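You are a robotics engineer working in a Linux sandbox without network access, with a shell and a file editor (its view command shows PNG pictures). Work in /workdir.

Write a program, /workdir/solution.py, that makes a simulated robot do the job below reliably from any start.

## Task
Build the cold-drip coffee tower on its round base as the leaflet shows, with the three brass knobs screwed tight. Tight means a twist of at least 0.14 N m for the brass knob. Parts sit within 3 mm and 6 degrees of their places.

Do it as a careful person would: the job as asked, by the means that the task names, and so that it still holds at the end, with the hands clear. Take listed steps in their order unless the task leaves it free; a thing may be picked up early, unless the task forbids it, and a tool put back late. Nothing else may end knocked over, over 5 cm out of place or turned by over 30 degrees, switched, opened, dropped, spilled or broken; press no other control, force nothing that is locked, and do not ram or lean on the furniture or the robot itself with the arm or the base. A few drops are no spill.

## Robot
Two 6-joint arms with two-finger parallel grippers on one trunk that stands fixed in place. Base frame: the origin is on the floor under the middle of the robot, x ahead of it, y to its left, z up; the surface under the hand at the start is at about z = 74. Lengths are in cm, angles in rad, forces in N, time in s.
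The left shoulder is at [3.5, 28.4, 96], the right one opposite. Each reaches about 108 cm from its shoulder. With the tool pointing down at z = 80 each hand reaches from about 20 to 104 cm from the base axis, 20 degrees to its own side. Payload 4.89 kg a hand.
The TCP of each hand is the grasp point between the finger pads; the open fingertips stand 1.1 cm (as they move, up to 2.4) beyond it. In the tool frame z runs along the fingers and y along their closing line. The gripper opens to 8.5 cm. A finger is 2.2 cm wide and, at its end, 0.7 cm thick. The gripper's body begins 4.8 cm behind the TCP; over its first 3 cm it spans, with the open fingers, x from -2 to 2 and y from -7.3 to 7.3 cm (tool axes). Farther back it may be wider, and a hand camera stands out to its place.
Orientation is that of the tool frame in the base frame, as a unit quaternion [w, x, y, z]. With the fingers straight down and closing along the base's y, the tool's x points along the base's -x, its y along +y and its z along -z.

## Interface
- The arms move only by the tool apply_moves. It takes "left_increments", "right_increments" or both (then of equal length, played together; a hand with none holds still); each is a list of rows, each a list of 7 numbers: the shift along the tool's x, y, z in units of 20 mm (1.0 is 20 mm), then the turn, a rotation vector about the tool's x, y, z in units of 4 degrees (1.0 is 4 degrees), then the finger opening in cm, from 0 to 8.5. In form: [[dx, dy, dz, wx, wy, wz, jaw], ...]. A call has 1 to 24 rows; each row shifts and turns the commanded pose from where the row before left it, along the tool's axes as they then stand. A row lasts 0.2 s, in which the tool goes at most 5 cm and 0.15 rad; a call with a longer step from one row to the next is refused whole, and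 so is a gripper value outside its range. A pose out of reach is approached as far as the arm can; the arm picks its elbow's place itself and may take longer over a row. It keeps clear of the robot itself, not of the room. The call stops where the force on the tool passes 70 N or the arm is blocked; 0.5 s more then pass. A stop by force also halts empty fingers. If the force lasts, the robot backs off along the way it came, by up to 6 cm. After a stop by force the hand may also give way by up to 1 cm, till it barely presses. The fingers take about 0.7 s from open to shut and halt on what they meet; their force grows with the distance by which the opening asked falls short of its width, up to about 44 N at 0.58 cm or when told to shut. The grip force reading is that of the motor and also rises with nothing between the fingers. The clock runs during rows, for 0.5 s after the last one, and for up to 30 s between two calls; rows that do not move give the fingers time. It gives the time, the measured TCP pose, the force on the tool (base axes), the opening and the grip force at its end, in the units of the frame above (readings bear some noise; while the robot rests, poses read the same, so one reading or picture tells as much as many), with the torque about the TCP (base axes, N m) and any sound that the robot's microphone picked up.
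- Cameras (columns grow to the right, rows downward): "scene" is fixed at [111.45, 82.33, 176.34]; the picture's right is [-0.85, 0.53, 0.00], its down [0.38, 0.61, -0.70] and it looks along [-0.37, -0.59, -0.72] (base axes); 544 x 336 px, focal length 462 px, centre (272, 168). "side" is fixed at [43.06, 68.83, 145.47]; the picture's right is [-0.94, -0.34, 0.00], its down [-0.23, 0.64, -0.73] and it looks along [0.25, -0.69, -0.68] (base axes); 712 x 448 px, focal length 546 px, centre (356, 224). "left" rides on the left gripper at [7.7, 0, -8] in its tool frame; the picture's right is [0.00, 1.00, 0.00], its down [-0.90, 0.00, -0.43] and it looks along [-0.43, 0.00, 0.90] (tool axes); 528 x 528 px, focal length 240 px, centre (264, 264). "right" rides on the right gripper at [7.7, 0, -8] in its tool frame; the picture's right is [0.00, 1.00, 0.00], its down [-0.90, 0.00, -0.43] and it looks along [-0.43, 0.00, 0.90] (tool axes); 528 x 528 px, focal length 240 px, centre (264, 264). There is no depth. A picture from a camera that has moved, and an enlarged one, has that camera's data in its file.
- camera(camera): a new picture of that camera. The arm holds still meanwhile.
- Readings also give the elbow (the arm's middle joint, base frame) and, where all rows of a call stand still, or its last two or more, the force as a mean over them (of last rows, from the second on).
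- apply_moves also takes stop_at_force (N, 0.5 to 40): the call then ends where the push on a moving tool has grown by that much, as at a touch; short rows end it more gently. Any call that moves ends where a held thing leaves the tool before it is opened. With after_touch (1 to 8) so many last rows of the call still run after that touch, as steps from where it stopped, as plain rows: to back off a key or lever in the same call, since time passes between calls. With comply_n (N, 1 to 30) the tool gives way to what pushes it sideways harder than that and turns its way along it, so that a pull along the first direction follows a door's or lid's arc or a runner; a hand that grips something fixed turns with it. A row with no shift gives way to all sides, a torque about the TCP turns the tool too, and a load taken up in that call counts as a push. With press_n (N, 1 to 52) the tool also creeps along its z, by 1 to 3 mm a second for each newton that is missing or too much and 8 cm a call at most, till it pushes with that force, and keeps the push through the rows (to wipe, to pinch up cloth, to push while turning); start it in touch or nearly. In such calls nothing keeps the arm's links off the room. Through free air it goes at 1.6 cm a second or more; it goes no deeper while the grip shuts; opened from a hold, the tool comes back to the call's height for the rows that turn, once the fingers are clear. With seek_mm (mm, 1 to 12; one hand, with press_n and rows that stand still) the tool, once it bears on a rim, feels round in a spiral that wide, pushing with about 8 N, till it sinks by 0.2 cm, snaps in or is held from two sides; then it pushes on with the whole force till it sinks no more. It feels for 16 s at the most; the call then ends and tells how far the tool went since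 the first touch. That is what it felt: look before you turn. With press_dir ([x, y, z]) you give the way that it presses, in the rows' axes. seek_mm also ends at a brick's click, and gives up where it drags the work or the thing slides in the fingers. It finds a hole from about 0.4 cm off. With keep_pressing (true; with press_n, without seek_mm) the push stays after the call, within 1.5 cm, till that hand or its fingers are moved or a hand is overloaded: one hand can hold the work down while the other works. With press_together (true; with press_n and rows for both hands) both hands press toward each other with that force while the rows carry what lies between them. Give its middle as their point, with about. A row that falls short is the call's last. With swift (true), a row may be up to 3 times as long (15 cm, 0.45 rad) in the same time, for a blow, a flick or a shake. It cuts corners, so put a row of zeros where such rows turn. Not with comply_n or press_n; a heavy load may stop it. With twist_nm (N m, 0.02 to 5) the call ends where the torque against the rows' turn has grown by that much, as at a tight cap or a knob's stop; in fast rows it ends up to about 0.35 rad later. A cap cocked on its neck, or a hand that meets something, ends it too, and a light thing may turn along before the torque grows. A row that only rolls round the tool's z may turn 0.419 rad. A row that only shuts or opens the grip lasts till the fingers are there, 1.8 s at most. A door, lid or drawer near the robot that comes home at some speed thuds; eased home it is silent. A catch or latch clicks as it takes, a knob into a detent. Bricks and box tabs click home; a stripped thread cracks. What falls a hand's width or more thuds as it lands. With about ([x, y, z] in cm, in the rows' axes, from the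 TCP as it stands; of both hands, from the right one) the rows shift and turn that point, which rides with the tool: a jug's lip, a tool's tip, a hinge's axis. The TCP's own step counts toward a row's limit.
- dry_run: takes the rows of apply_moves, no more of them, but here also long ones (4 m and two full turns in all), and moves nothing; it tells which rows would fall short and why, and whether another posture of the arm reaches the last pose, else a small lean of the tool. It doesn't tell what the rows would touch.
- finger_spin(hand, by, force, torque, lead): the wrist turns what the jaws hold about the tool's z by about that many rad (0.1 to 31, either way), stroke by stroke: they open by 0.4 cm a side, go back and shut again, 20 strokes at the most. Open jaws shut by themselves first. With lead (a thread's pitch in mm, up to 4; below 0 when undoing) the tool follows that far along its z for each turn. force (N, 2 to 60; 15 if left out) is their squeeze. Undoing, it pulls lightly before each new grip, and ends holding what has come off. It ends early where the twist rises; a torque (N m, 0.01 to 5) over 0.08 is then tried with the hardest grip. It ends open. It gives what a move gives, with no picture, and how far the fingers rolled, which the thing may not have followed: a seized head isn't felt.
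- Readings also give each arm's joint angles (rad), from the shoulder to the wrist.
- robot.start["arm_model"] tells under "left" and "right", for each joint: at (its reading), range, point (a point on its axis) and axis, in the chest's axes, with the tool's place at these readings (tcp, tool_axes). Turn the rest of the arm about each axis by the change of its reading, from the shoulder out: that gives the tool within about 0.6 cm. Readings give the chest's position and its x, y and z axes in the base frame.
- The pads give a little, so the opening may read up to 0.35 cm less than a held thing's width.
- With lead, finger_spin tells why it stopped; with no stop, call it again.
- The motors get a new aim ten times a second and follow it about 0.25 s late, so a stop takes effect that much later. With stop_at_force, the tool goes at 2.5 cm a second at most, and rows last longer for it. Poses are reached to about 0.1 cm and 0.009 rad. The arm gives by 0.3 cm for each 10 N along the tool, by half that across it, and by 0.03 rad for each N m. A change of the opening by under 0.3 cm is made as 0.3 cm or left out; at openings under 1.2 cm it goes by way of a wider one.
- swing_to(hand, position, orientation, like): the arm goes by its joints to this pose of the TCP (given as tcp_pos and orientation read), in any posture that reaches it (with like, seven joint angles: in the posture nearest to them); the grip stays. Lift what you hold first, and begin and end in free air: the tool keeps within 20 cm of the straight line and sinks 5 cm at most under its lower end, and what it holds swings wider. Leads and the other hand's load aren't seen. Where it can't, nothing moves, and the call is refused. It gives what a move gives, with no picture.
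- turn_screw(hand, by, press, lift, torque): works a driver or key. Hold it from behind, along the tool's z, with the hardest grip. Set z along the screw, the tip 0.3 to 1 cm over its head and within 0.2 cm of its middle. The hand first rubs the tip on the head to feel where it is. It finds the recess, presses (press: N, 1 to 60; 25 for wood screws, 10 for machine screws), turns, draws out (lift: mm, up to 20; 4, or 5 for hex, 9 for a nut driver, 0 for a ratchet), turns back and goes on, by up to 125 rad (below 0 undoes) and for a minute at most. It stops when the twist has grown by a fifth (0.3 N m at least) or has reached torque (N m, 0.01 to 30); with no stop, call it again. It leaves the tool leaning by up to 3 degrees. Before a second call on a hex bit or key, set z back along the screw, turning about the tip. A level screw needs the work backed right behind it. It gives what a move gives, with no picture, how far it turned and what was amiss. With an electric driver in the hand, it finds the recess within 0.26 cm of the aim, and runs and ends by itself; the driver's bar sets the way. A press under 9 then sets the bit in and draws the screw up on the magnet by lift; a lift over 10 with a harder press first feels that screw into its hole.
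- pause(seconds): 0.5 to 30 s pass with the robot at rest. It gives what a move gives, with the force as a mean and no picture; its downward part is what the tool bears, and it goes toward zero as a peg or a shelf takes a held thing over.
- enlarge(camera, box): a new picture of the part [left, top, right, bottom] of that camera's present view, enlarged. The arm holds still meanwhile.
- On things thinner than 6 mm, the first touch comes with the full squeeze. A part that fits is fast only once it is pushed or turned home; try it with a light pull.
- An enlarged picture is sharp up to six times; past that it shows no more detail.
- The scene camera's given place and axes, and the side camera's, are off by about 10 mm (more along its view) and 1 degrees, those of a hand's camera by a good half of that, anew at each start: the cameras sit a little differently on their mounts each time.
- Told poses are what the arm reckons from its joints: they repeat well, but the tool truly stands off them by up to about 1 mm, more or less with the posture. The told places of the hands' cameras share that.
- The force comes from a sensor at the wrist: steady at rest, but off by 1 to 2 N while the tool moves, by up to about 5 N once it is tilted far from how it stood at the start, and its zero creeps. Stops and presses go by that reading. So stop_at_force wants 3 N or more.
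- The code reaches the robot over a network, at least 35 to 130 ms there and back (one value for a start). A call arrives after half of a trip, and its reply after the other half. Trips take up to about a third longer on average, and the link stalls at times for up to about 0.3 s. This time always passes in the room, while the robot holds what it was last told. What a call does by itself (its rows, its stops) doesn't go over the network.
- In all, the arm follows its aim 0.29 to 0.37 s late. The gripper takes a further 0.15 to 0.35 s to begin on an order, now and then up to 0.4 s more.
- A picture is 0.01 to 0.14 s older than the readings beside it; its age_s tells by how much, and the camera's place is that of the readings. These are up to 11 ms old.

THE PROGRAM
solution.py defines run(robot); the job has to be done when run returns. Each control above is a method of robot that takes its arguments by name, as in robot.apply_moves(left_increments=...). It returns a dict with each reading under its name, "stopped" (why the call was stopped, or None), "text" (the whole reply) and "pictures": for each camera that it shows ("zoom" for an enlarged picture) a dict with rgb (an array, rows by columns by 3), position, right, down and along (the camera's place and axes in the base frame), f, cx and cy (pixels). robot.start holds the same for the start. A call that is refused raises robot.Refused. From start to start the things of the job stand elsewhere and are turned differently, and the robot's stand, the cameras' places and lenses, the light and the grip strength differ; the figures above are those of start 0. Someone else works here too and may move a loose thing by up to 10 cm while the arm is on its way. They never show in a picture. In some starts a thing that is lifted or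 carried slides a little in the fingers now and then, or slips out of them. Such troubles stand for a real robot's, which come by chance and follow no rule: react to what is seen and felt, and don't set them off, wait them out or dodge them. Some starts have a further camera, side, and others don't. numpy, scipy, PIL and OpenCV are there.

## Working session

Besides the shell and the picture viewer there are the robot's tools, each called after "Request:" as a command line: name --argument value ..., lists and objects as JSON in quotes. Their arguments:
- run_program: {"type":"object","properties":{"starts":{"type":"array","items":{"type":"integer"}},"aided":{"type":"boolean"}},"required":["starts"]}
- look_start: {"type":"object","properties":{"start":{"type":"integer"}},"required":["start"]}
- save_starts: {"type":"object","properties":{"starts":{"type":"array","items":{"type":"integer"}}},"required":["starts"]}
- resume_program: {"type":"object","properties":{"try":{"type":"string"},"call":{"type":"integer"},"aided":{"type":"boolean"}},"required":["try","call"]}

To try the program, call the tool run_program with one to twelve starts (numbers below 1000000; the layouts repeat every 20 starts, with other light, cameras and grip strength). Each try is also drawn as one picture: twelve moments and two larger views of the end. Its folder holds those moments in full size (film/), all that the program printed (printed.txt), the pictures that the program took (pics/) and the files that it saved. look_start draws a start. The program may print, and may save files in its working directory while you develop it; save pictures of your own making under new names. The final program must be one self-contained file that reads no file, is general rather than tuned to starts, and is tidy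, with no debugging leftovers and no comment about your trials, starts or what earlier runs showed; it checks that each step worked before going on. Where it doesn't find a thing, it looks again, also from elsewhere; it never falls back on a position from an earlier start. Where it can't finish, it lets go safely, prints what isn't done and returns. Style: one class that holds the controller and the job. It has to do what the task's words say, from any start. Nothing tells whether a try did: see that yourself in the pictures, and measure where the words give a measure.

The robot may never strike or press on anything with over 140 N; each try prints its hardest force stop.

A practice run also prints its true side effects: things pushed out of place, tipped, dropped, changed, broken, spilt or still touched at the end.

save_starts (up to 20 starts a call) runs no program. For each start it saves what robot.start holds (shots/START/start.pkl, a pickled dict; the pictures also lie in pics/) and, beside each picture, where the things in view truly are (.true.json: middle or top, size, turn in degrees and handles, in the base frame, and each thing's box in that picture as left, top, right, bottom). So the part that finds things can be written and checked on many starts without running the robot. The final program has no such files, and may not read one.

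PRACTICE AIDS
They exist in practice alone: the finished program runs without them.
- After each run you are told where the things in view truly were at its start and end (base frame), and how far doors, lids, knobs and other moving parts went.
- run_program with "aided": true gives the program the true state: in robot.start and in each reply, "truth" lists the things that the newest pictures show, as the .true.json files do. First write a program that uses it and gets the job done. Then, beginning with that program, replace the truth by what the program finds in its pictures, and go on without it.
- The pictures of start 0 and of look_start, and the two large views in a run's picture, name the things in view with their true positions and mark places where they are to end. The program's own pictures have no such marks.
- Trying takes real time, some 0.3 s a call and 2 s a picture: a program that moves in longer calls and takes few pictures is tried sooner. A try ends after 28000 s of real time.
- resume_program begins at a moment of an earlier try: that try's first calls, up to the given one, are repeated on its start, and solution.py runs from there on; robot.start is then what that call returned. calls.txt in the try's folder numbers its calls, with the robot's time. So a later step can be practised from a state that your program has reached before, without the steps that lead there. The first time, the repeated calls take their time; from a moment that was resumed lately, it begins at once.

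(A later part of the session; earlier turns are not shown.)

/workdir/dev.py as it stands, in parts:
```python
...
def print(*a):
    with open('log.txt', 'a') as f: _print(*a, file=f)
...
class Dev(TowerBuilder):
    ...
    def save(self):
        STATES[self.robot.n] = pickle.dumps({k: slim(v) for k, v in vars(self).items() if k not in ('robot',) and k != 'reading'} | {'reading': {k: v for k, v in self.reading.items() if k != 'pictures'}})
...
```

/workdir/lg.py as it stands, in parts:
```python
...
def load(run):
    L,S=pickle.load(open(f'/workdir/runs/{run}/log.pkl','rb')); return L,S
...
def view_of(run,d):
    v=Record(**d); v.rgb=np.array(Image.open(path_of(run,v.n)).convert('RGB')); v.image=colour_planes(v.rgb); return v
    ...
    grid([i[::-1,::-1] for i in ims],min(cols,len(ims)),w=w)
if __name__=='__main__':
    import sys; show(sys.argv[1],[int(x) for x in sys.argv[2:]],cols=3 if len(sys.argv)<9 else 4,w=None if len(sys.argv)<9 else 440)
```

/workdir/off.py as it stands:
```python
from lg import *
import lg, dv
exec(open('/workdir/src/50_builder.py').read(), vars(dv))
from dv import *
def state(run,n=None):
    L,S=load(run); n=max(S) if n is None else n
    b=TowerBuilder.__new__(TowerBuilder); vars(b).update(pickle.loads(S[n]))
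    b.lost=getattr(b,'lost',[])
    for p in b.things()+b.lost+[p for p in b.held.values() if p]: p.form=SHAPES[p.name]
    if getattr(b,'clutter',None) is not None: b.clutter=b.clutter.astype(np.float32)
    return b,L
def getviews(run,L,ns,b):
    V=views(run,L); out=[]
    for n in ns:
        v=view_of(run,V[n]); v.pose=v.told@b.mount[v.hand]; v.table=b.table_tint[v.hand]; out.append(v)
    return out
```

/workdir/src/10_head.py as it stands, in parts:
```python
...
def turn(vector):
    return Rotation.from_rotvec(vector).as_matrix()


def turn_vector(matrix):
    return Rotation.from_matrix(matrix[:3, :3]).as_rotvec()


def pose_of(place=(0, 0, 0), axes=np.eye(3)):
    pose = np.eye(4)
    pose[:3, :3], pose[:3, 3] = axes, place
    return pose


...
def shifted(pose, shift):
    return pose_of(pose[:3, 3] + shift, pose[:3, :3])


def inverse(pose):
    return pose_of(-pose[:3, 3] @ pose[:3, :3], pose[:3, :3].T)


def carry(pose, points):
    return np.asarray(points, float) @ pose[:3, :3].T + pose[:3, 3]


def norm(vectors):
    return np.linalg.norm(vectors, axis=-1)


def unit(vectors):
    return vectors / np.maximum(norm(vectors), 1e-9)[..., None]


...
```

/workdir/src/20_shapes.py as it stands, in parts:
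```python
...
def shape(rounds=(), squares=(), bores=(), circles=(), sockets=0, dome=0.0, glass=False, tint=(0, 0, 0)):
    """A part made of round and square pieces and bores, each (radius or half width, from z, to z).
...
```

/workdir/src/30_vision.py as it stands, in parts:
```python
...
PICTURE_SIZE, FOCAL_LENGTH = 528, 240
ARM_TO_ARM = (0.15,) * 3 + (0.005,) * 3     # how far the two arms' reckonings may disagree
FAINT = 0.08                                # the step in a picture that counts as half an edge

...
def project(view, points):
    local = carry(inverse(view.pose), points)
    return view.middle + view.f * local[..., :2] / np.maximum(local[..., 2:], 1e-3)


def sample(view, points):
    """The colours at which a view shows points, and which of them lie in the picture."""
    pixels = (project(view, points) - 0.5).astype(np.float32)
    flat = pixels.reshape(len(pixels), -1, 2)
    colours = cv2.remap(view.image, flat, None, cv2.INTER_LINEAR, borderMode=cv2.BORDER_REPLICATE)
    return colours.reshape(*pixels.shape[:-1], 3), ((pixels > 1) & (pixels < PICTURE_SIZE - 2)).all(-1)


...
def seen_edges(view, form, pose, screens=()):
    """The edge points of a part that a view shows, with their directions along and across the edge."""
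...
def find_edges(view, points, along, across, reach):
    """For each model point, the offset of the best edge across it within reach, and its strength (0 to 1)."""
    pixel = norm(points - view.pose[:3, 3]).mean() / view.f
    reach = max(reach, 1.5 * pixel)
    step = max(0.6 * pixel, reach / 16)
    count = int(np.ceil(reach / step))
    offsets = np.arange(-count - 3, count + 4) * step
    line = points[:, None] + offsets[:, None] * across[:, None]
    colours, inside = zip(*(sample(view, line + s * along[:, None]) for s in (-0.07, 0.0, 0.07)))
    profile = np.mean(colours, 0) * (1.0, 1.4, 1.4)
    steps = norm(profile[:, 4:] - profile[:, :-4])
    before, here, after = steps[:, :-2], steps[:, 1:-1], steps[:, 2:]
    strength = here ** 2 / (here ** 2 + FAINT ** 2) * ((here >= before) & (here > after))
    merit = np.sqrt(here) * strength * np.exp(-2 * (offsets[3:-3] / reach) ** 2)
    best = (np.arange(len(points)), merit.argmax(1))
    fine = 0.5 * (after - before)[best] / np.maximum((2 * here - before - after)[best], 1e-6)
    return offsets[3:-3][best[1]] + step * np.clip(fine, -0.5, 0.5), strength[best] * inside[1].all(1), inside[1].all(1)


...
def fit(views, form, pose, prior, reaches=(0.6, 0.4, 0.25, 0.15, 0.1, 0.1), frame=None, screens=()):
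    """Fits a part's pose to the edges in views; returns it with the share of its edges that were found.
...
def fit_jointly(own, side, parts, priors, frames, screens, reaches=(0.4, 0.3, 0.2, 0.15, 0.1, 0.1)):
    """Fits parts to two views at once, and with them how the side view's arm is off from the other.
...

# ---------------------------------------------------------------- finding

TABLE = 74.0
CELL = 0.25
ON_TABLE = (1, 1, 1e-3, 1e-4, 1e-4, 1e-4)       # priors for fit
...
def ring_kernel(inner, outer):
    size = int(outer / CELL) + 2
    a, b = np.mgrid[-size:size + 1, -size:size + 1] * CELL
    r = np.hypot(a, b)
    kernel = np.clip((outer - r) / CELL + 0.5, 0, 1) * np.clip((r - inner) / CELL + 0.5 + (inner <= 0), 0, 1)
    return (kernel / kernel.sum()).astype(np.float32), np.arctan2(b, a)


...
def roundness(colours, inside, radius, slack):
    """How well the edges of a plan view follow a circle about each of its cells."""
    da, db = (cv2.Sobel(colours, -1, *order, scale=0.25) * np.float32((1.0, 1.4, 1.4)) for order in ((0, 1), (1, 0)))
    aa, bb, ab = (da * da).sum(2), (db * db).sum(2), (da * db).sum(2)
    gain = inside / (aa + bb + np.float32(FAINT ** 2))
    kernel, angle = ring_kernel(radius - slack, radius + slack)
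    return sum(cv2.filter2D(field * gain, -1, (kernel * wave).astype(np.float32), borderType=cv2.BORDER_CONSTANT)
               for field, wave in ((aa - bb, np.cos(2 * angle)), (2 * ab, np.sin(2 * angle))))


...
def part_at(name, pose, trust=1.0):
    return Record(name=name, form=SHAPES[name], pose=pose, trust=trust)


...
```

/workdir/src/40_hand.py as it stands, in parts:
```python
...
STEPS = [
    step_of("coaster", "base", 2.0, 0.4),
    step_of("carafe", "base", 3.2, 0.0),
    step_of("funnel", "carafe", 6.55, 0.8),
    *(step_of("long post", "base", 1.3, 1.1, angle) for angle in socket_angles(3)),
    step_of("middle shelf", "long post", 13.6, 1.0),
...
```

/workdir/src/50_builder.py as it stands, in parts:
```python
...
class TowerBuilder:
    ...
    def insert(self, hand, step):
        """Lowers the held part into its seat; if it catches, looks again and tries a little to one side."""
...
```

```bash
cd /workdir && cat > /tmp/a.py <<'E'
import sys; sys.path.insert(0,'/workdir')
from off import *
np.set_printoptions(precision=2,suppress=True)
for run,lo,hi in (('015_start293',504,584),('015_start288',652,720)):
  L,S=load(run)
  for i,e in enumerate(L):
    if e[0]=='call' and lo<=e[1]<=hi and e[2]=='apply_moves' and ('press_n' in e[3] or 'stop_at_force' in e[3] or (L[i+1][0]=='call' and 'stop_at_force' in L[i+1][3])):
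        h='left' if 'left_increments' in e[3] else 'right'; r=e[4]
        print(e[1],{k:v for k,v in e[3].items() if k in('press_n','stop_at_force')},r[h+'_tcp_pos'],r[h+'_ft_force'],r[h+'_moment'],[ (k,r[k]) for k in r if 'mean' in k and h in k])
print([e[4]['text'] for e in L if e[0]=='call' and 'press_n' in e[3]][-1][:420])
E
python3 /tmp/a.py;  sed -n '/== flask #/,$p' runs/015_start288/log.txt | grep -v "fit top\|fit flask \[[0-9]*\]" | cut -c1-150 | head -40
```

```text
507 {} [58.53, 4.18, 111.65] [0.0, -0.5, -1.6] [0.12, 0.03, 0.05] []
508 {'stop_at_force': 5.0} [58.48, 4.19, 110.11] [-0.8, -0.4, 0.3] [0.06, -0.09, 0.04] []
509 {'press_n': 12.0} [58.45, 4.18, 110.09] [-0.7, 1.2, 10.0] [-0.14, -0.1, 0.04] [('right_mean force', [-1.27, 0.07, 8.71])]
516 {} [58.47, 4.26, 111.61] [-0.6, -0.4, -2.1] [0.08, -0.06, 0.04] []
517 {'stop_at_force': 5.0} [58.5, 4.27, 110.12] [-0.2, -0.3, 0.1] [0.07, 0.01, 0.04] []
522 {} [58.58, 4.28, 111.54] [-0.1, 0.0, -1.8] [0.03, 0.01, 0.03] []
523 {'stop_at_force': 5.0} [58.59, 4.24, 108.32] [-1.1, -0.5, -0.7] [0.11, -0.07, 0.06] []
524 {'press_n': 12.0} [58.56, 4.23, 108.3] [-1.5, -1.2, 9.4] [0.15, -0.05, 0.07] [('right_mean force', [-1.43, -1.33, 8.95])]
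532 {} [55.1, 38.06, 92.12] [-0.3, 0.6, 0.7] [-0.12, -0.04, 0.04] []
533 {'stop_at_force': 6.0} [55.05, 38.07, 87.83] [-0.5, 1.0, 0.5] [-0.15, -0.03, 0.04] []
542 {} [58.31, 4.24, 124.36] [-0.5, 0.6, -0.2] [-0.11, -0.06, 0.03] []
543 {'stop_at_force': 4.0} [58.36, 4.22, 117.55] [-0.5, 1.1, -0.2] [-0.17, -0.05, 0.02] []
546 {} [58.21, 4.27, 117.42] [-0.6, 1.1, -0.4] [-0.17, -0.08, 0.01] []
547 {'stop_at_force': 5.0} [58.26, 4.26, 113.84] [0.0, 0.3, 0.4] [-0.09, -0.02, 0.03] []
548 {'stop_at_force': 5.0} [58.27, 4.24, 112.61] [-1.0, 1.4, 3.4] [-0.18, -0.09, 0.03] []
549 {'press_n': 12.0} [58.25, 4.24, 112.6] [-1.4, 1.6, 11.5] [-0.15, -0.06, 0.03] [('left_mean force', [-1.39, 1.65, 10.23])]
557 {} [56.1, -45.0, 79.9] [-0.6, 0.1, 0.2] [0.01, -0.04, 0.03] []
558 {'stop_at_force': 6.0} [56.11, -44.98, 76.96] [-0.3, -0.6, -0.2] [0.07, -0.02, 0.04] []
570 {} [58.26, 4.12, 116.99] [-0.5, -0.3, -0.5] [0.07, -0.05, 0.04] []
571 {'stop_at_force': 5.0} [58.14, 4.05, 113.37] [0.0, 0.1, -0.8] [0.01, 0.03, 0.04] []
572 {'stop_at_force': 5.0} [58.18, 4.09, 111.95] [-0.3, 0.0, 0.9] [0.03, -0.05, 0.05] []
573 {'press_n': 12.0} [58.22, 4.08, 111.62] [1.6, -0.6, 11.0] [0.22, -0.01, 0.04] [('right_mean force', [1.09, -0.26, 7.99])]
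580 {} [58.05, 4.03, 116.98] [0.1, 0.0, -1.4] [0.02, 0.04, 0.02] []
581 {'stop_at_force': 5.0} [58.01, 3.98, 113.48] [-0.5, 0.1, 1.0] [0.05, -0.1, 0.03] []
582 {'stop_at_force': 5.0} [57.95, 3.96, 111.83] [0.5, 0.2, -0.1] [0.06, -0.04, 0.02] []
583 {'press_n': 12.0} [58.04, 4.0, 111.72] [0.7, 0.4, 11.3] [0.11, -0.08, 0.04] [('right_mean force', [0.81, 0.57, 9.96])]
657 {} [76.72, -5.21, 111.55] [0.6, 0.6, -1.4] [-0.05, 0.07, -0.01] []
658 {'stop_at_force': 5.0} [76.68, -5.24, 108.32] [0.4, 0.8, -0.1] [-0.1, 0.11, 0.0] []
659 {'press_n': 12.0} [76.65, -5.24, 108.31] [0.2, 0.9, 10.5] [-0.14, 0.1, 0.0] [('right_mean force', [0.46, 0.83, 8.5])]
668 {} [66.26, 34.82, 92.37] [0.0, -1.1, -0.8] [0.11, -0.07, 0.08] []
669 {'stop_at_force': 6.0} [66.28, 34.84, 88.04] [-0.1, -0.6, -0.2] [0.03, -0.04, 0.04] []
681 {} [75.78, -4.89, 124.68] [-0.3, -0.6, -1.6] [0.03, -0.11, 0.05] []
682 {'stop_at_force': 4.0} [75.7, -4.96, 117.93] [0.1, -0.8, -1.5] [0.05, -0.04, 0.05] []
688 {} [75.52, -4.82, 117.98] [0.1, -0.8, -1.3] [0.06, -0.04, 0.05] []
689 {'stop_at_force': 5.0} [75.51, -4.82, 116.52] [0.2, -0.6, -0.1] [0.01, -0.07, 0.03] []
693 {} [75.56, -4.84, 118.06] [0.4, -1.0, -2.1] [0.05, -0.04, 0.04] []
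694 {'stop_at_force': 5.0} [75.5, -4.87, 116.51] [-0.3, -0.6, -0.9] [-0.02, -0.13, 0.05] []
695 {'press_n': 12.0} [75.46, -4.82, 116.51] [-0.6, -0.9, 11.5] [0.04, 0.0, 0.06] [('left_mean force', [-0.72, -0.79, 10.06])]
703 {} [75.61, -4.84, 117.95] [-0.7, -0.6, -1.2] [0.04, -0.13, 0.05] []
704 {'stop_at_force': 5.0} [75.61, -4.81, 116.51] [-0.5, -0.9, -0.1] [0.03, -0.14, 0.06] []
709 {} [75.49, -4.79, 117.99] [0.1, -0.6, -1.5] [0.03, -0.06, 0.03] []
710 {'stop_at_force': 5.0} [75.49, -4.78, 116.5] [-0.2, -0.8, -0.4] [0.01, -0.12, 0.06] []
715 {} [75.37, -4.9, 118.06] [-0.3, -0.4, -1.3] [-0.01, -0.07, 0.03] []
716 {'stop_at_force': 5.0} [75.38, -4.86, 114.57] [-1.4, -0.2, -1.0] [0.13, 0.01, 0.07] []
717 {'stop_at_force': 5.0} [75.37, -4.88, 113.3] [-0.7, -0.3, -1.2] [0.1, 0.14, 0.04] []
718 {'press_n': 12.0} [75.33, -4.85, 112.9] [-2.1, 1.0, 11.7] [0.13, 0.01, 0.03] [('left_mean force', [-1.84, 0.43, 8.55])]
t: 1557.0
left_tcp_pos: [70.69, 15.99, 121.65]
left_orientation: [0.28, 0.568, 0.744, -0.215]
left_ft_force: [-1.0, -0.1, -2.7]
left_mean force: [-0.92, -0.35, -2.77]
left_moment: [-0.27, -0.17, 0.14]
left_finger_gap: 8.47
left_finger_force: 0.0
left_joint angles: [-0.047, 0.262, 0.0, 1.288, 1.737, 0.871, -1.281]
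left_elbow: [17.0, 41.8, 137.08]
right_tcp_pos: [76.41, -5.4, 114.06]
right_orientation: [0.076, -0.136, 
== flask #641 t1348 right grade 15.9 pick [ 60.7 -37.7  83.3] lean [ 0. -0.] yaw -0 goal [76.6 -5.3 99.2] yaw 16
      gap 5.71 F[0.8, 1.2, 0.2]
      fit flask [652, 653] q0.52 d[-0.85 -0.78  1.04] r[-0.  0.  0.]
      fit flask [655, 656] q0.51 d[-0.04 -0.05 -0.14] r[ 0.1 -0.1  0. ]
   #658 apply_ {'stop_at_force': 5.0} z108.32 F[0.4, 0.8, -0.1] gap5.71 stopped in row 24  
      over seat -0.08
   #659 apply_ {'press_n': 12.0} z108.31 F[0.2, 0.9, 10.5] gap5.71  
      release over seat -0.09
      fit flask [662, 663] q0.64 d[-0.03 -0.87 -1.47] r[-0.3  0.1  0. ]
   CHECK flask q0.64 mm[ 0.31  1.16 -1.49] lean 0.4
== valve stem #665 t1394 left grade 11.6 pick [66.2 34.8 88. ] lean [ -0. -24.] yaw -12 goal [76.5 -5.3 99.9] yaw -24
      fit valve stem [667] q0.62 d[0.65 0.61 0.  ] r[ 0. -0. -0.]
      fit valve stem [670] q0.62 d[1.13 0.1  0.  ] r[ 0. -0.  0.]
      gap 1.20 F[-0.7, -0.3, 0.0]
      fit valve stem [676, 677] q0.61 d[ 2.73 -0.86 -0.67] r[-0.1 -0.2  0. ]
      fit valve stem [679, 680] q0.67 d[-0.34 -0.04 -0.09] r[-0.   0.1 -0. ]
      over seat 4.53
      fit valve stem [683, 684] q0.58 d[-0.89  0.82 -0.76] r[ 0.4  1.  -0. ]
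      fit valve stem [686, 687] q0.59 d[-0.13 -0.04 -0.48] r[ 0.   0.2 -0. ]
   #689 apply_ {'stop_at_force': 5.0} z116.52 F[0.2, -0.6, -0.1] gap1.15 stopped in row 14  
      over seat 3.01
      fit valve stem [691, 692] q0.59 d[-0.59 -0.28 -0.71] r[-0.   0.1 -0. ]
   #694 apply_ {'stop_at_force': 5.0} z116.51 F[-0.3, -0.6, -0.9] gap1.15 stopped in row 15  
      over seat 2.94
   #695 apply_ {'press_n': 12.0} z116.51 F[-0.6, -0.9, 11.5] gap1.15  
      fit valve stem [697, 698] q0.58 d[0.36 0.02 0.94] r[-0.  -0.2  0. ]
      fit valve stem [700, 701] q0.59 d[ 0.32  0.27 -0.19] r[-0.1 -0.  -0. ]
   #704 apply_ {'stop_at_force': 5.0} z116.51 F[-0.5, -0.9, -0.1] gap1.15 stopped in row 14  
      over seat 3.01
      fit valve stem [706, 707] q0.60 d[-0.27 -0.01 -0.01] r[-0.   0.1 -0. ]
   #710 apply_ {'stop_at_force': 5.0} z116.50 F[-0.2, -0.8, -0.4] gap1.15 stopped in row 14  
      over seat 3.00
      fit valve stem [712, 713] q0.60 d[-0.17 -0.18 -0.23] r[-0.   0.1 -0. ]
      over seat -0.23
   #718 apply_ {'press_n': 12.0} z112.90 F[-2.1, 1.0, 11.7] gap1.15  
      release over seat -0.62
      fit valve stem [721, 722] q0.44 d[-2.14  0.48  0.33] r[ 0.3 -0.1 -0. ]
      fit valve stem [721] q0.56 d[-1.17 -0.5  -0.  ] r[ 0. -0. -0.]
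   CHECK valve stem q0.44 mm[ 3.29 -0.17  0.33] lean 0.3
== flask lid #723 t1479 right grade 13.7 pick [ 73.9 -45.2  77. ] lean [ 0. -8.] yaw -0 goal [ 76.5  -5.2 108.4] yaw 16
```

```bash
cd /workdir && python3 lg.py 015_start288 686 712 721 687 713 722
```

```text
(no output)
```

View /workdir/v/a.png

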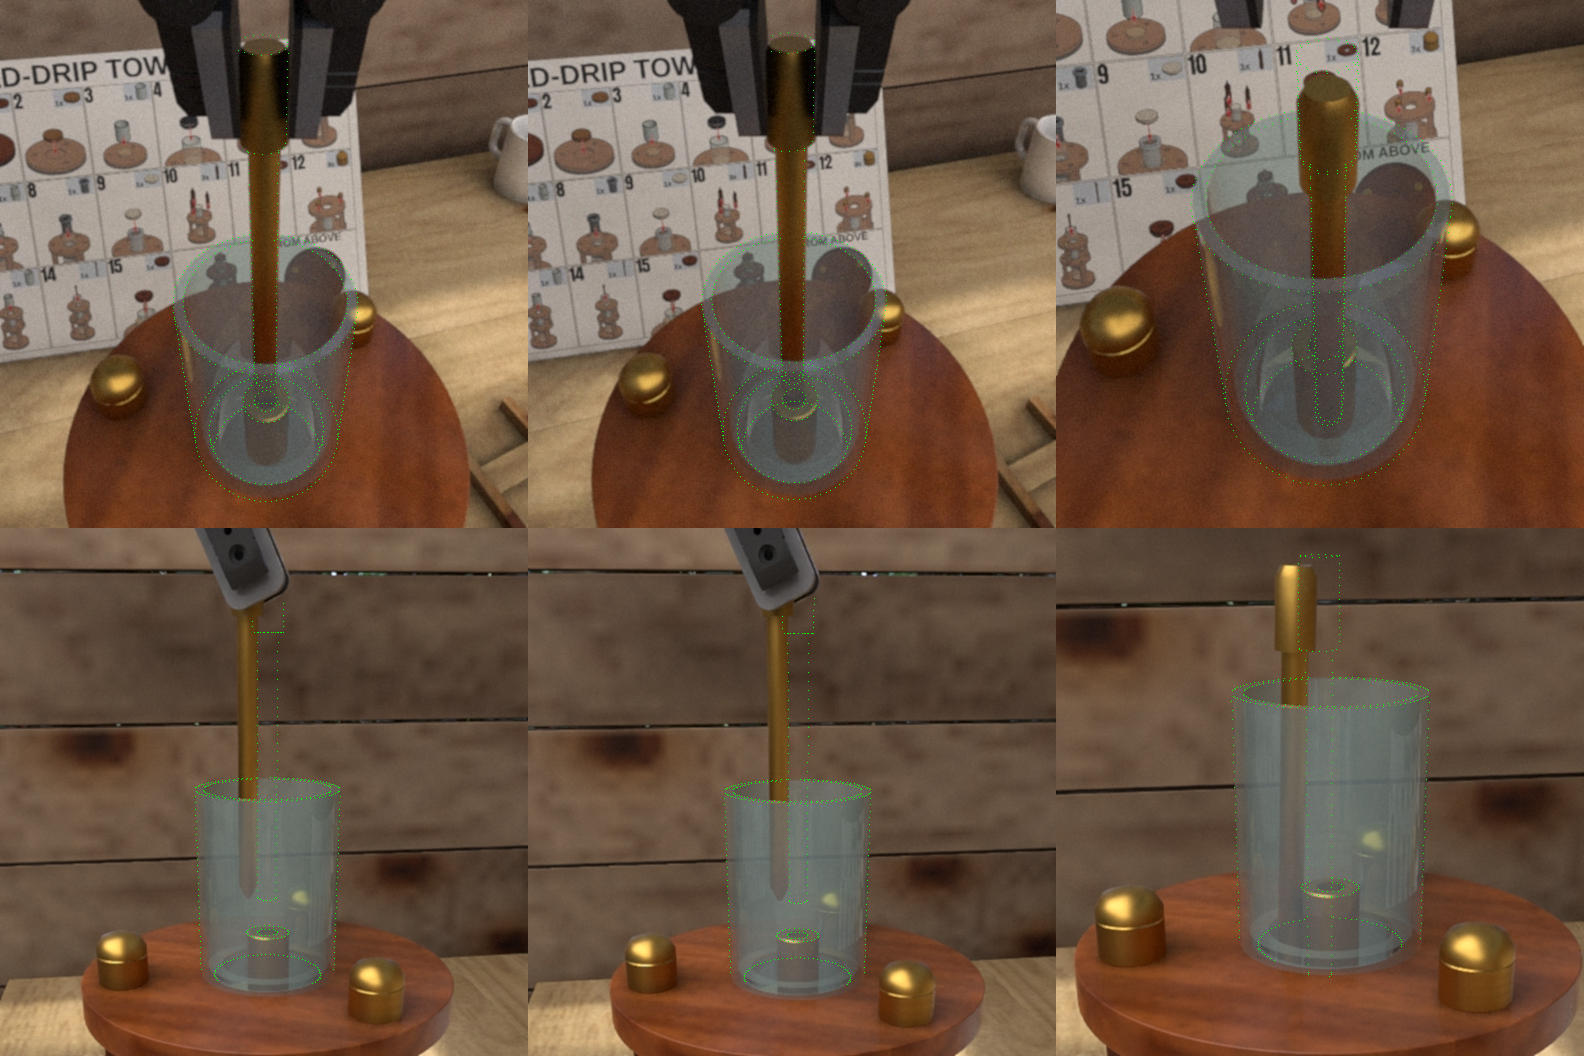

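```bash
cd /workdir && python3 lg.py 015_start288 667 670 676 677 679 680; sed -n '/== valve stem/,/gap 1/p' runs/015_start288/log.txt | cut -c1-150; grep -a "identify" runs/015_start288/log.txt | head -2 | cut -c1-600
```

```text
== valve stem #665 t1394 left grade 11.6 pick [66.2 34.8 88. ] lean [ -0. -24.] yaw -12 goal [76.5 -5.3 99.9] yaw -24
      fit valve stem [667] q0.62 d[0.65 0.61 0.  ] r[ 0. -0. -0.]
      fit valve stem [670] q0.62 d[1.13 0.1  0.  ] r[ 0. -0.  0.]
      gap 1.20 F[-0.7, -0.3, 0.0]
identify [16, 18, 20, 22, 24, 26] funne[ 51.9 -37.5]0.57 showe[ 59.5 -51.6]0.48 long [74.6 20.2]0.46 long [72.8 25.9]0.46 long [70.9 31.6]0.46 short[68.9 18.3]0.46 short[67. 24.]0.46 short[65.2 29.7]0.46 valve[66.7 34.7]0.46 top s[ 78.4 -34.2]0.45 flask[ 74.1 -45.2]0.43 knob[54.5 -9.9]0.42 middl[90.6 15.4]0.39 knob[57.6 -2.3]0.39 caraf[ 63.  -18.7]0.38 baske[ 53.5 -17.3]0.37 brew [ 61.8 -26.7]0.31 MISSING ['coaster', 'knob', 'flask'] [('flask', array([ 61., -38.]), np.float64(0.3)), ('knob', array([ 61., -38.]), np.float64(0.19)), ('knob', array([ 87., -12.]), np.float64(0.16))]
identify [47, 49]  MISSING ['coaster', 'knob', 'flask'] [('coaster', array([ 81., -45.]), np.float64(0.1)), ('coaster', array([ 85., -43.]), np.float64(0.06)), ('coaster', array([ 80., -48.]), np.float64(0.06))]
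```

View /workdir/v/a.png

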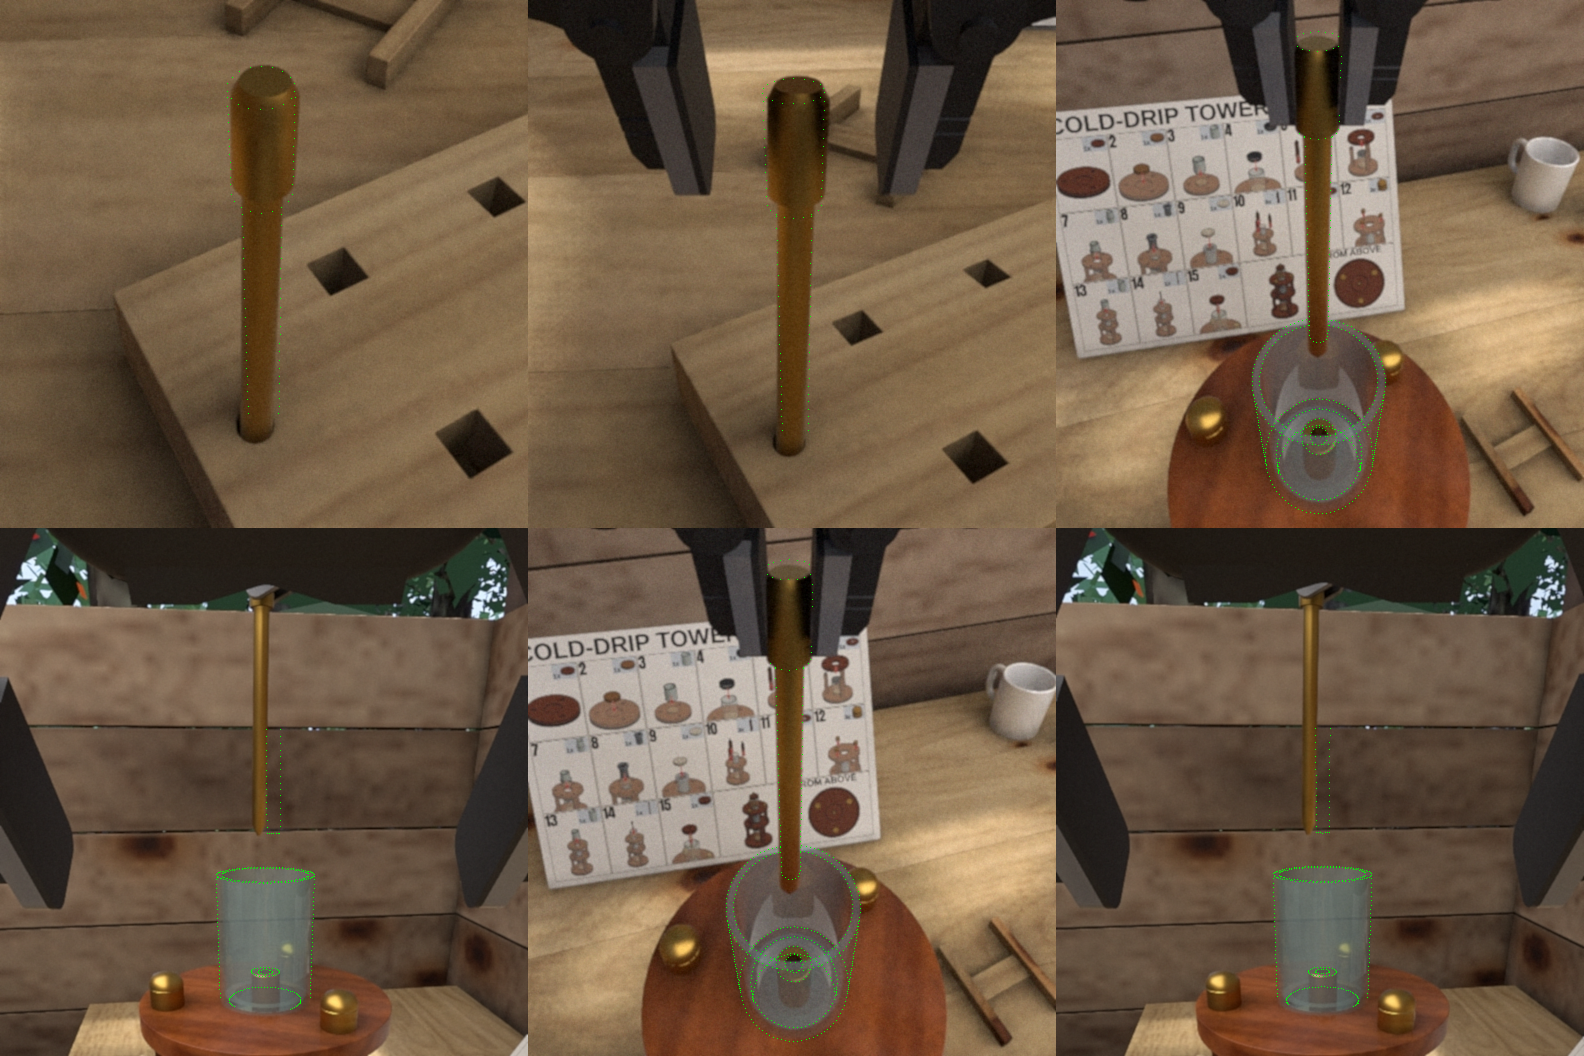

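```bash
cd /workdir && python3 - <<'E'
s=open('src/30_vision.py').read()
s=s.replace('''def sample(view, points):
    """The colours at which a view shows points, and which of them lie in the picture."""
    pixels = (project(view, points) - 0.5).astype(np.float32)
    flat = pixels.reshape(len(pixels), -1, 2)
    colours = cv2.remap(view.image, flat, None, cv2.INTER_LINEAR, borderMode=cv2.BORDER_REPLICATE)
    return colours.reshape(*pixels.shape[:-1], 3), ((pixels > 1) & (pixels < PICTURE_SIZE - 2)).all(-1)
''','''def sample(view, points, image=None):
    """The colours at which a view shows points, and which of them lie in the picture."""
    pixels = (project(view, points) - 0.5).astype(np.float32)
    colours = cv2.remap(view.image if image is None else image, pixels.reshape(len(pixels), -1, 2), None,
                        cv2.INTER_LINEAR, borderMode=cv2.BORDER_REPLICATE)
    return colours.reshape(*pixels.shape[:-1], -1), ((pixels > 1) & (pixels < PICTURE_SIZE - 2)).all(-1)


def edge_field(colours):
    """The edges in a picture: their strength times the cosine and the sine of twice their direction."""
    dx, dy = (cv2.Sobel(colours, -1, *order, scale=0.25) * np.float32(COLOUR_WEIGHTS) for order in ((1, 0), (0, 1)))
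    xx, yy, xy = (dx * dx).sum(2), (dy * dy).sum(2), (dx * dy).sum(2)
    return np.dstack([xx - yy, 2 * xy]) / (xx + yy + np.float32(FAINT ** 2))[..., None]
''')
s=s.replace('''FAINT = 0.08 ''','''COLOUR_WEIGHTS = (1.0, 1.4, 1.4)
FAINT = 0.08 ''')
s=s.replace("np.mean(colours, 0) * (1.0, 1.4, 1.4)","np.mean(colours, 0) * COLOUR_WEIGHTS")
s=s.replace('''    da, db = (cv2.Sobel(colours, -1, *order, scale=0.25) * np.float32((1.0, 1.4, 1.4)) for order in ((0, 1), (1, 0)))
    aa, bb, ab = (da * da).sum(2), (db * db).sum(2), (da * db).sum(2)
    gain = inside / (aa + bb + np.float32(FAINT ** 2))
    kernel, angle = ring_kernel(radius - slack, radius + slack)
    return sum(cv2.filter2D(field * gain, -1, (kernel * wave).astype(np.float32), borderType=cv2.BORDER_CONSTANT)
               for field, wave in ((aa - bb, np.cos(2 * angle)), (2 * ab, np.sin(2 * angle))))
''','''    kernel, angle = ring_kernel(radius - slack, radius + slack)
    return sum(cv2.filter2D(field * inside, -1, (kernel * wave).astype(np.float32), borderType=cv2.BORDER_CONSTANT)
               for field, wave in zip(cv2.split(edge_field(colours)), (np.cos(2 * angle), np.sin(2 * angle))))
''')
s=s.replace("return (kernel / kernel.sum()).astype(np.float32), np.arctan2(b, a)","return (kernel / kernel.sum()).astype(np.float32), np.arctan2(a, b)")
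s=s.replace('''

# ---------------------------------------------------------------- finding
''','''

def slid_poses(views, part, pads, screens, count):
    """The poses to which a part has most likely slid and swung between the pads of a gripper."""
    slides = np.array([(x, 0, z) for x, z in product(np.arange(-1.5, 1.51, 0.1), repeat=2)]) @ pads[:3, :3].T
    swings = np.arange(-0.4, 0.4, 0.12 / max(part.form.height, 2 * part.form.radius))
    moves = [pads @ pose_of(axes=turn(Y * swing)) @ inverse(pads) for swing in swings]
    scores = np.zeros((len(moves), len(slides)))
    for view in views:
        points, along, _ = seen_edges(view, part.form, part.pose, screens)
        points, along = points[::len(points) // 120 + 1], along[::len(points) // 120 + 1]
        field = cv2.GaussianBlur(edge_field(view.image), (0, 0), 0.05 * view.f / norm(pads - view.pose)[:3].max())
        for score, move in zip(scores, moves if len(points) else ()):
            swung = carry(move, points)
            run = project(view, swung + 0.01 * along @ move[:3, :3].T) - project(view, swung)
            angles = 2 * np.arctan2(run[:, 0], -run[:, 1])
            edges, inside = sample(view, swung + slides[:, None], field)
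            score += np.mean(inside * (edges[..., 0] * np.cos(angles) + edges[..., 1] * np.sin(angles)), 1)
    poses, probe = [], part.form.edges[::len(part.form.edges) // 12, :3]
    for index in np.argsort(-scores, axis=None)[:3000]:
        pose = shifted(moves[index // len(slides)] @ part.pose, slides[index % len(slides)])
        if len(poses) < count and all(norm(carry(pose, probe) - carry(other, probe)).max() > 0.45 for other in poses):
            poses.append(pose)
    return poses


# ---------------------------------------------------------------- finding
''')
s=s.replace("view.f / norm(pads - view.pose)[:3].max()","view.f / norm((pads - view.pose)[:3, 3])")
open('src/30_vision.py','w').write(s)
E
cat > j2.py <<'E'
from off import *
import sys
np.set_printoptions(precision=1,suppress=True)
for a in sys.argv[1:]:
  run,ns=a.split(':'); L,S=load(run); b,_=state(run)
  for n in map(int,ns.split(',')):
    e=[e for e in L if e[0]=='fit' and len(e[1])==2 and e[1][0]['n']==n and e[7] is not None][0]
    own,side=getviews(run,L,[v['n'] for v in e[1]],b)
    tower=[part_at(*t) for t in e[8]]; name=e[2]; step=STEPS[len(tower)-1]
    part=part_at(name,e[3].copy()); sup=[t for t in tower if t.name==step.support]
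    fit_jointly(own,side,sup,[(0.3,0.3,0.1,.005,.005,.02)]*len(sup),[s.pose@pose_of(s.form.height*Z) for s in sup],tower+[part])
    t=time.time(); P=slid_poses((own,side),part,e[7],tower,3); t=time.time()-t
    print(run,n,name,'%.1fs'%t)
    pr=(0.3,0.07,0.3,0.02 if part.form.sockets else .005,0.03,0.03 if part.form.sockets else 0.005)
    for p in [part.pose]+P:
        f,q=fit((own,side),part.form,p,pr,(.25,.15,.1,.1),frame=e[7],screens=tower)
        qs=[fit([v],part.form,f,(1e-4,)*6,(.1,),screens=tower)[1] for v in (own,side)]
        d0=inverse(e[7])@p@inverse(e[3])@e[7]; d=inverse(e[7])@f@inverse(e[3])@e[7]
        print('    ',d0[:3,3]*10,np.degrees(turn_vector(d0))[1].round(1),'->',d[:3,3]*10,np.degrees(turn_vector(d)),'q%.2f (%.2f %.2f)'%(q,*qs))
E
time python3 j2.py 015_start288:676,683,652 015_start293:540,544,565,575,599,189,374 015_start291:118,149
```

```text
015_start288 676 valve stem 1.7s
     [-0. -0. -0.] -0.0 -> [-0.9  0.4  0.6] [-0.   0.5  0. ] q0.70 (0.84 0.32)
     [ 2.  0. -3.] 0.9 -> [ 2.2  0.2 -3. ] [-0.   0.9  0. ] q0.62 (0.54 0.84)
     [-1. -0.  1.] 3.5 -> [-0.5  0.2  0.8] [-0.   3.4  0. ] q0.62 (0.58 0.72)
     [ 7.  0. -2.] -1.8 -> [ 6.4  0.1 -2.3] [-0.  -1.7  0. ] q0.52 (0.52 0.52)
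015_start288 683 valve stem 1.7s
     [ 0. -0.  0.] -0.0 -> [-0.7  0.3  0.8] [-0.1  0.4  0. ] q0.57 (0.85 0.29)
     [ 3. -0. -6.] 1.4 -> [ 2.9  0.4 -5.9] [-0.   1.5  0. ] q0.82 (0.84 0.81)
     [ -1.  -0. -14.] 1.4 -> [ -1.1   0.1 -14.1] [-0.   1.6  0. ] q0.83 (0.85 0.82)
     [  1.  -0. -10.] 1.9 -> [ 1.3  0.3 -9.1] [-0.   1.6  0. ] q0.83 (0.85 0.81)
015_start288 652 flask 1.9s
     [ 0.  0. -0.] 0.0 -> [ 1.1 -0.6 -1.3] [-0.  0. -0.] q0.57 (0.56 0.58)
     [ 1.  0. -1.] -0.2 -> [ 1.2 -0.6 -1.3] [-0. -0. -0.] q0.57 (0.56 0.57)
     [-2. -0. -2.] 3.2 -> [-0.8 -0.3 -1.7] [0.1 2.  0. ] q0.45 (0.42 0.49)
     [ 3.  0. -5.] -0.9 -> [ 2.5 -0.4 -4.5] [ 0.1 -0.8 -0. ] q0.44 (0.48 0.39)
015_start293 540 valve stem 1.7s
     [-0. -0.  0.] 0.0 -> [0.  0.4 0.2] [-0.   0.2  0. ] q0.85 (0.90 0.76)
     [-1.  0.  2.] 0.9 -> [-0.9  0.3  2. ] [-0.   1.2 -0. ] q0.82 (0.82 0.87)
     [ 0.  0. -3.] 0.4 -> [-0.3  0.4 -2.5] [-0.   0.5 -0. ] q0.92 (0.94 0.90)
     [3. 0. 4.] -2.3 -> [2.7 0.4 3.8] [-0.  -2.1  0. ] q0.74 (0.86 0.52)
015_start293 544 valve stem 1.9s
     [-0.  0. -0.] -0.0 -> [-0.3  0.2 -0. ] [ 0.   0.4 -0. ] q0.80 (0.90 0.68)
     [ 0. -0. -4.] -0.2 -> [-0.3  0.2 -3.4] [ 0.   0.4 -0. ] q0.92 (0.96 0.86)
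     [-1.  0. -9.] 0.9 -> [-0.5  0.1 -8.7] [-0.   0.5 -0. ] q0.85 (0.86 0.85)
     [-1.  0.  1.] 0.9 -> [-0.4  0.2  0.6] [ 0.   0.5 -0. ] q0.79 (0.89 0.68)
015_start293 565 flask lid 0.7s
     [0. 0. 0.] 0.0 -> [ 0.2  0.6 -0.4] [-0.  -0.2  0. ] q0.79 (0.80 0.78)
     [ 1.  0. -1.] 2.2 -> [ 0.3  0.5 -0.6] [0.  2.3 0. ] q0.79 (0.86 0.71)
     [-1. -0.  0.] -3.8 -> [-0.1  0.6 -0. ] [ 0.  -2.2 -0. ] q0.73 (0.78 0.70)
     [-4. -0.  5.] -2.6 -> [-3.8 -0.2  5.2] [-0.  -3.2  0. ] q0.63 (0.77 0.48)
015_start293 575 flask lid 0.8s
     [ 0.  0. -0.] 0.0 -> [-1.1  0.1 -0.1] [ 0.   0.6 -0. ] q0.54 (0.62 0.45)
     [-0. -0. -1.] 9.4 -> [-0.3  0.1 -0.3] [-0.1  9.5  0. ] q0.75 (0.80 0.70)
     [-2. -0.  1.] 4.6 -> [-0.5  0.1  0.1] [-0.   5.7  0. ] q0.70 (0.74 0.65)
     [-1. -0. -3.] -0.2 -> [-0.7 -0.  -2.9] [-0.   0.5  0. ] q0.62 (0.67 0.54)
015_start293 599 flask lid 1.2s
     [ 0. -0.  0.] 0.0 -> [-0.2  0.2  0.4] [ 0.  -0.6 -0. ] q0.50 (0.53 0.46)
     [ 2. -0. -2.] 14.2 -> [ 1.7  0.3 -1.1] [-0.1 14.4  0. ] q0.78 (0.76 0.81)
     [ 1.  0. -4.] 4.6 -> [ 1.5  0.  -4.2] [ 0.   4.8 -0. ] q0.62 (0.63 0.59)
     [-3. -0.  4.] 11.8 -> [-2.5  0.1  3.9] [-0.  12.6  0. ] q0.58 (0.72 0.41)
015_start293 189 middle shelf 2.7s
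     [-0.  0.  0.] 0.0 -> [-0.3 -0.2  0.1] [0.1 0.1 0.1] q0.94 (0.97 0.92)
     [-0.  0.  0.] -0.1 -> [-0.3 -0.2  0.1] [0.1 0.1 0.1] q0.94 (0.97 0.92)
     [ 0.  0. -1.] -2.6 -> [-0.3 -0.2  0.1] [ 0.1 -0.1  0. ] q0.92 (0.97 0.91)
     [-0.  0.  1.] 2.5 -> [-0.3 -0.1  0.2] [0.1 0.2 0. ] q0.94 (0.97 0.93)
015_start293 374 knob 0.4s
     [0. 0. 0.] -0.0 -> [ 0.3  0.2 -0.4] [-0. -0.  0.] q0.97 (0.97 0.98)
     [-0.  0.  0.] 0.9 -> [ 0.3  0.3 -0.4] [-0.   0.6  0. ] q0.97 (0.97 0.98)
     [-2. -0.  1.] -11.0 -> [-1.6  0.2  0.2] [  0.  -11.1  -0. ] q0.76 (0.84 0.65)
     [ 1. -0. -1.] 15.8 -> [ 1.1  0.2 -0.5] [ 0.  15.8  0. ] q0.70 (0.77 0.56)
015_start291 118 long post 2.8s
     [0. 0. 0.] -0.0 -> [-0.1  1.1  0.1] [0.  0.4 0. ] q0.76 (0.90 0.62)
     [ 6. -0. -3.] -2.7 -> [ 5.9  0.5 -2. ] [-0.1 -2.4  0. ] q0.66 (0.57 0.79)
     [ 2. -0. -2.] -0.8 -> [ 2.2  0.9 -1.5] [-0.  -0.6  0. ] q0.73 (0.78 0.69)
     [ 8. -0. -8.] -3.1 -> [ 7.9  0.4 -8.2] [-0.  -2.4  0. ] q0.59 (0.55 0.62)
015_start291 149 long post 3.1s
     [ 0.  0. -0.] 0.0 -> [-0.3 -0.   0.5] [-0.1  0.1  0. ] q0.67 (0.68 0.67)
     [-2. -0.  1.] -1.7 -> [-1.4  0.   0.3] [-0. -2. -0.] q0.76 (0.86 0.70)
     [-1. -0.  1.] 0.2 -> [-0.5 -0.   0.6] [-0.1  0.1  0. ] q0.68 (0.70 0.66)
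     [-2.  0.  0.] -4.1 -> [-1.7  0.1 -0.2] [-0.1 -3.6 -0. ] q0.81 (0.85 0.74)
real	0m45.636s
user	0m33.614s
sys	0m1.380s
```

```bash
cd /workdir && cat > prof.py <<'E'
from off import *
def ortho(v,pose,xs,zs,res=0.0125):
    """the picture redrawn on the upright plane through a part's axis that faces the camera"""
    o=pose[:3,3]; n=unit((v.pose[:3,3]-o)*[1,1,0]); r=np.cross(Z,n)
    a,b=np.meshgrid(np.arange(*xs,res),np.arange(zs[1],zs[0],-res))
    px=(project(v,o+a[...,None]*r+b[...,None]*Z)-.5).astype(np.float32)
    im=cv2.remap(v.rgb,px,None,cv2.INTER_CUBIC); im=(255*(im/255.)**.7).astype(np.uint8)
    for z in np.arange(np.ceil(zs[0]*2)/2,zs[1],.5):
        y=int((zs[1]-z)/res); im[y,:14]=(0,255,0); im[y,-14:]=(0,255,0); im[y,::12]=(0,255,0); cv2.putText(im,'%.1f'%z,(16,y+4),0,.4,(255,255,0))
    for x in np.arange(np.ceil(xs[0]*2)/2,xs[1],.5):
        im[:10,int((x-xs[0])/res)]=(0,255,0); im[-10:,int((x-xs[0])/res)]=(0,255,0)
    return im
def fitted(run,n,name):
    L,S=load(run); e=[e for e in L if e[0]=='fit' and e[2]==name and len(e[1])==2 and any(v['n']==n for v in e[1])][0]
    return view_of(run,[v for v in e[1] if v['n']==n][0]),e[4][0],e
if __name__=='__main__':
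    ims=[]
    for run,n,dx in (('015_start293',545,0),('015_start293',553,0),('015_start288',713,-.7),('015_start288',722,-1)):
        v,p,e=fitted(run,n,'valve stem'); print(p[:3,3],v.pose[:3,3],[t[1][:3,3] for t in e[8]][-1])
        ims.append(ortho(v,p,(-2+dx,2+dx),(-1,14),.015)[:,:266])
    v,p,e=fitted('015_start293',566,'flask lid'); a=ortho(v,p,(-3.4,3.4),(-1.5,2.7),.01)
    v,p,e=fitted('015_start293',503,'flask'); c=ortho(v,p,(-3.4,3.4),(-1.3,4.5),.01)
    r=np.vstack([a,c])[:1000]; Image.fromarray(np.hstack([*[i[:1000] for i in ims],r])).save('v/a.png')
E
python3 prof.py
```

```text
[ 58.35   4.24 104.51] [ 49.12 -28.47 113.73] [58.35  4.3  99.23]Traceback (most recent call last):
  File "/workdir/prof.py", line 20, in <module>
    ims.append(ortho(v,p,(-2+dx,2+dx),(-1,14),.015)[:,:266])
               ~~~~~^^^^^^^^^^^^^^^^^^^^^^^^^^^^^^^
  File "/workdir/prof.py", line 9, in ortho
    y=int((zs[1]-z)/res); im[y,:14]=(0,255,0); im[y,-14:]=(0,255,0); im[y,::12]=(0,255,0); cv2.putText(im,'%.1f'%z,(16,y+4),0,.4,(255,255,0))
                          ~~^^^^^^^
IndexError: index 1000 is out of bounds for axis 0 with size 1000
```

View /workdir/v/a.png

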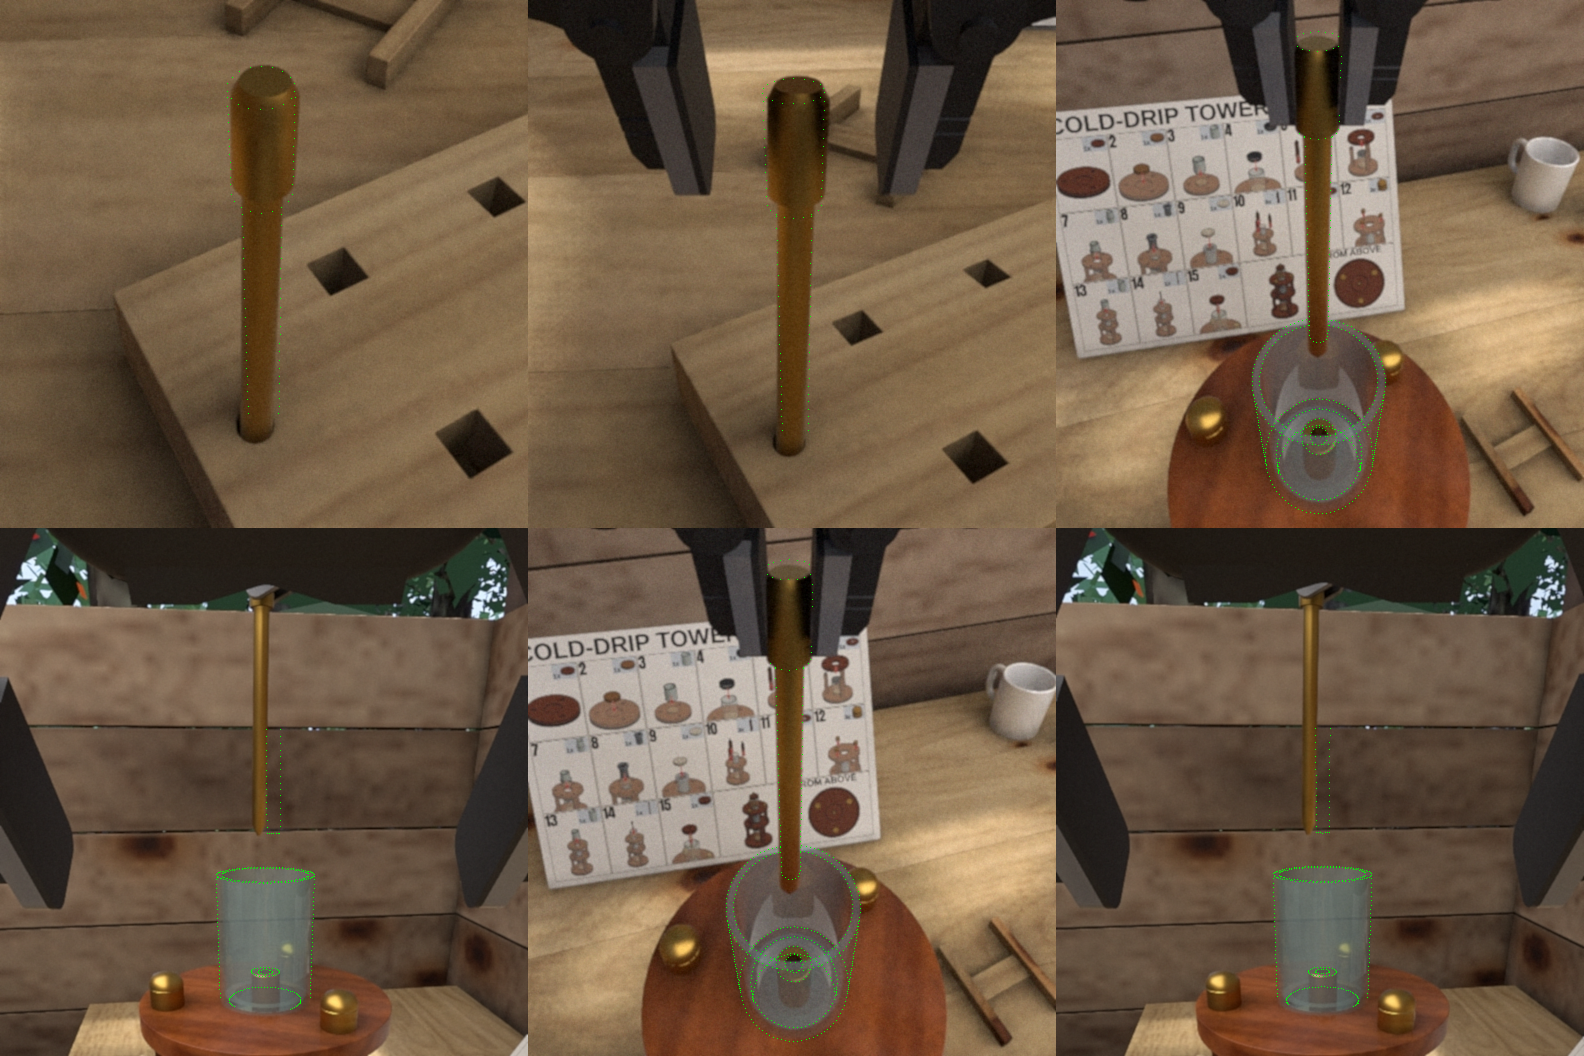

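```bash
cd /workdir && sed -i 's|y=int((zs\[1\]-z)/res);|y=min(int((zs[1]-z)/res),len(im)-1);|' prof.py && python3 prof.py
```

```text
[ 58.35   4.24 104.51] [ 49.12 -28.47 113.73] [58.35  4.3  99.23]
[58.34  4.33 99.76] [ 49.09 -28.48 113.74] [58.32  4.34 99.23]
[ 76.44  -5.15 104.4 ] [ 67.15 -37.38 114.49] [76.39 -5.19 99.23]
[76.18 -5.14 99.97] [ 67.16 -37.45 114.5 ] [76.5  -5.18 99.23]
```

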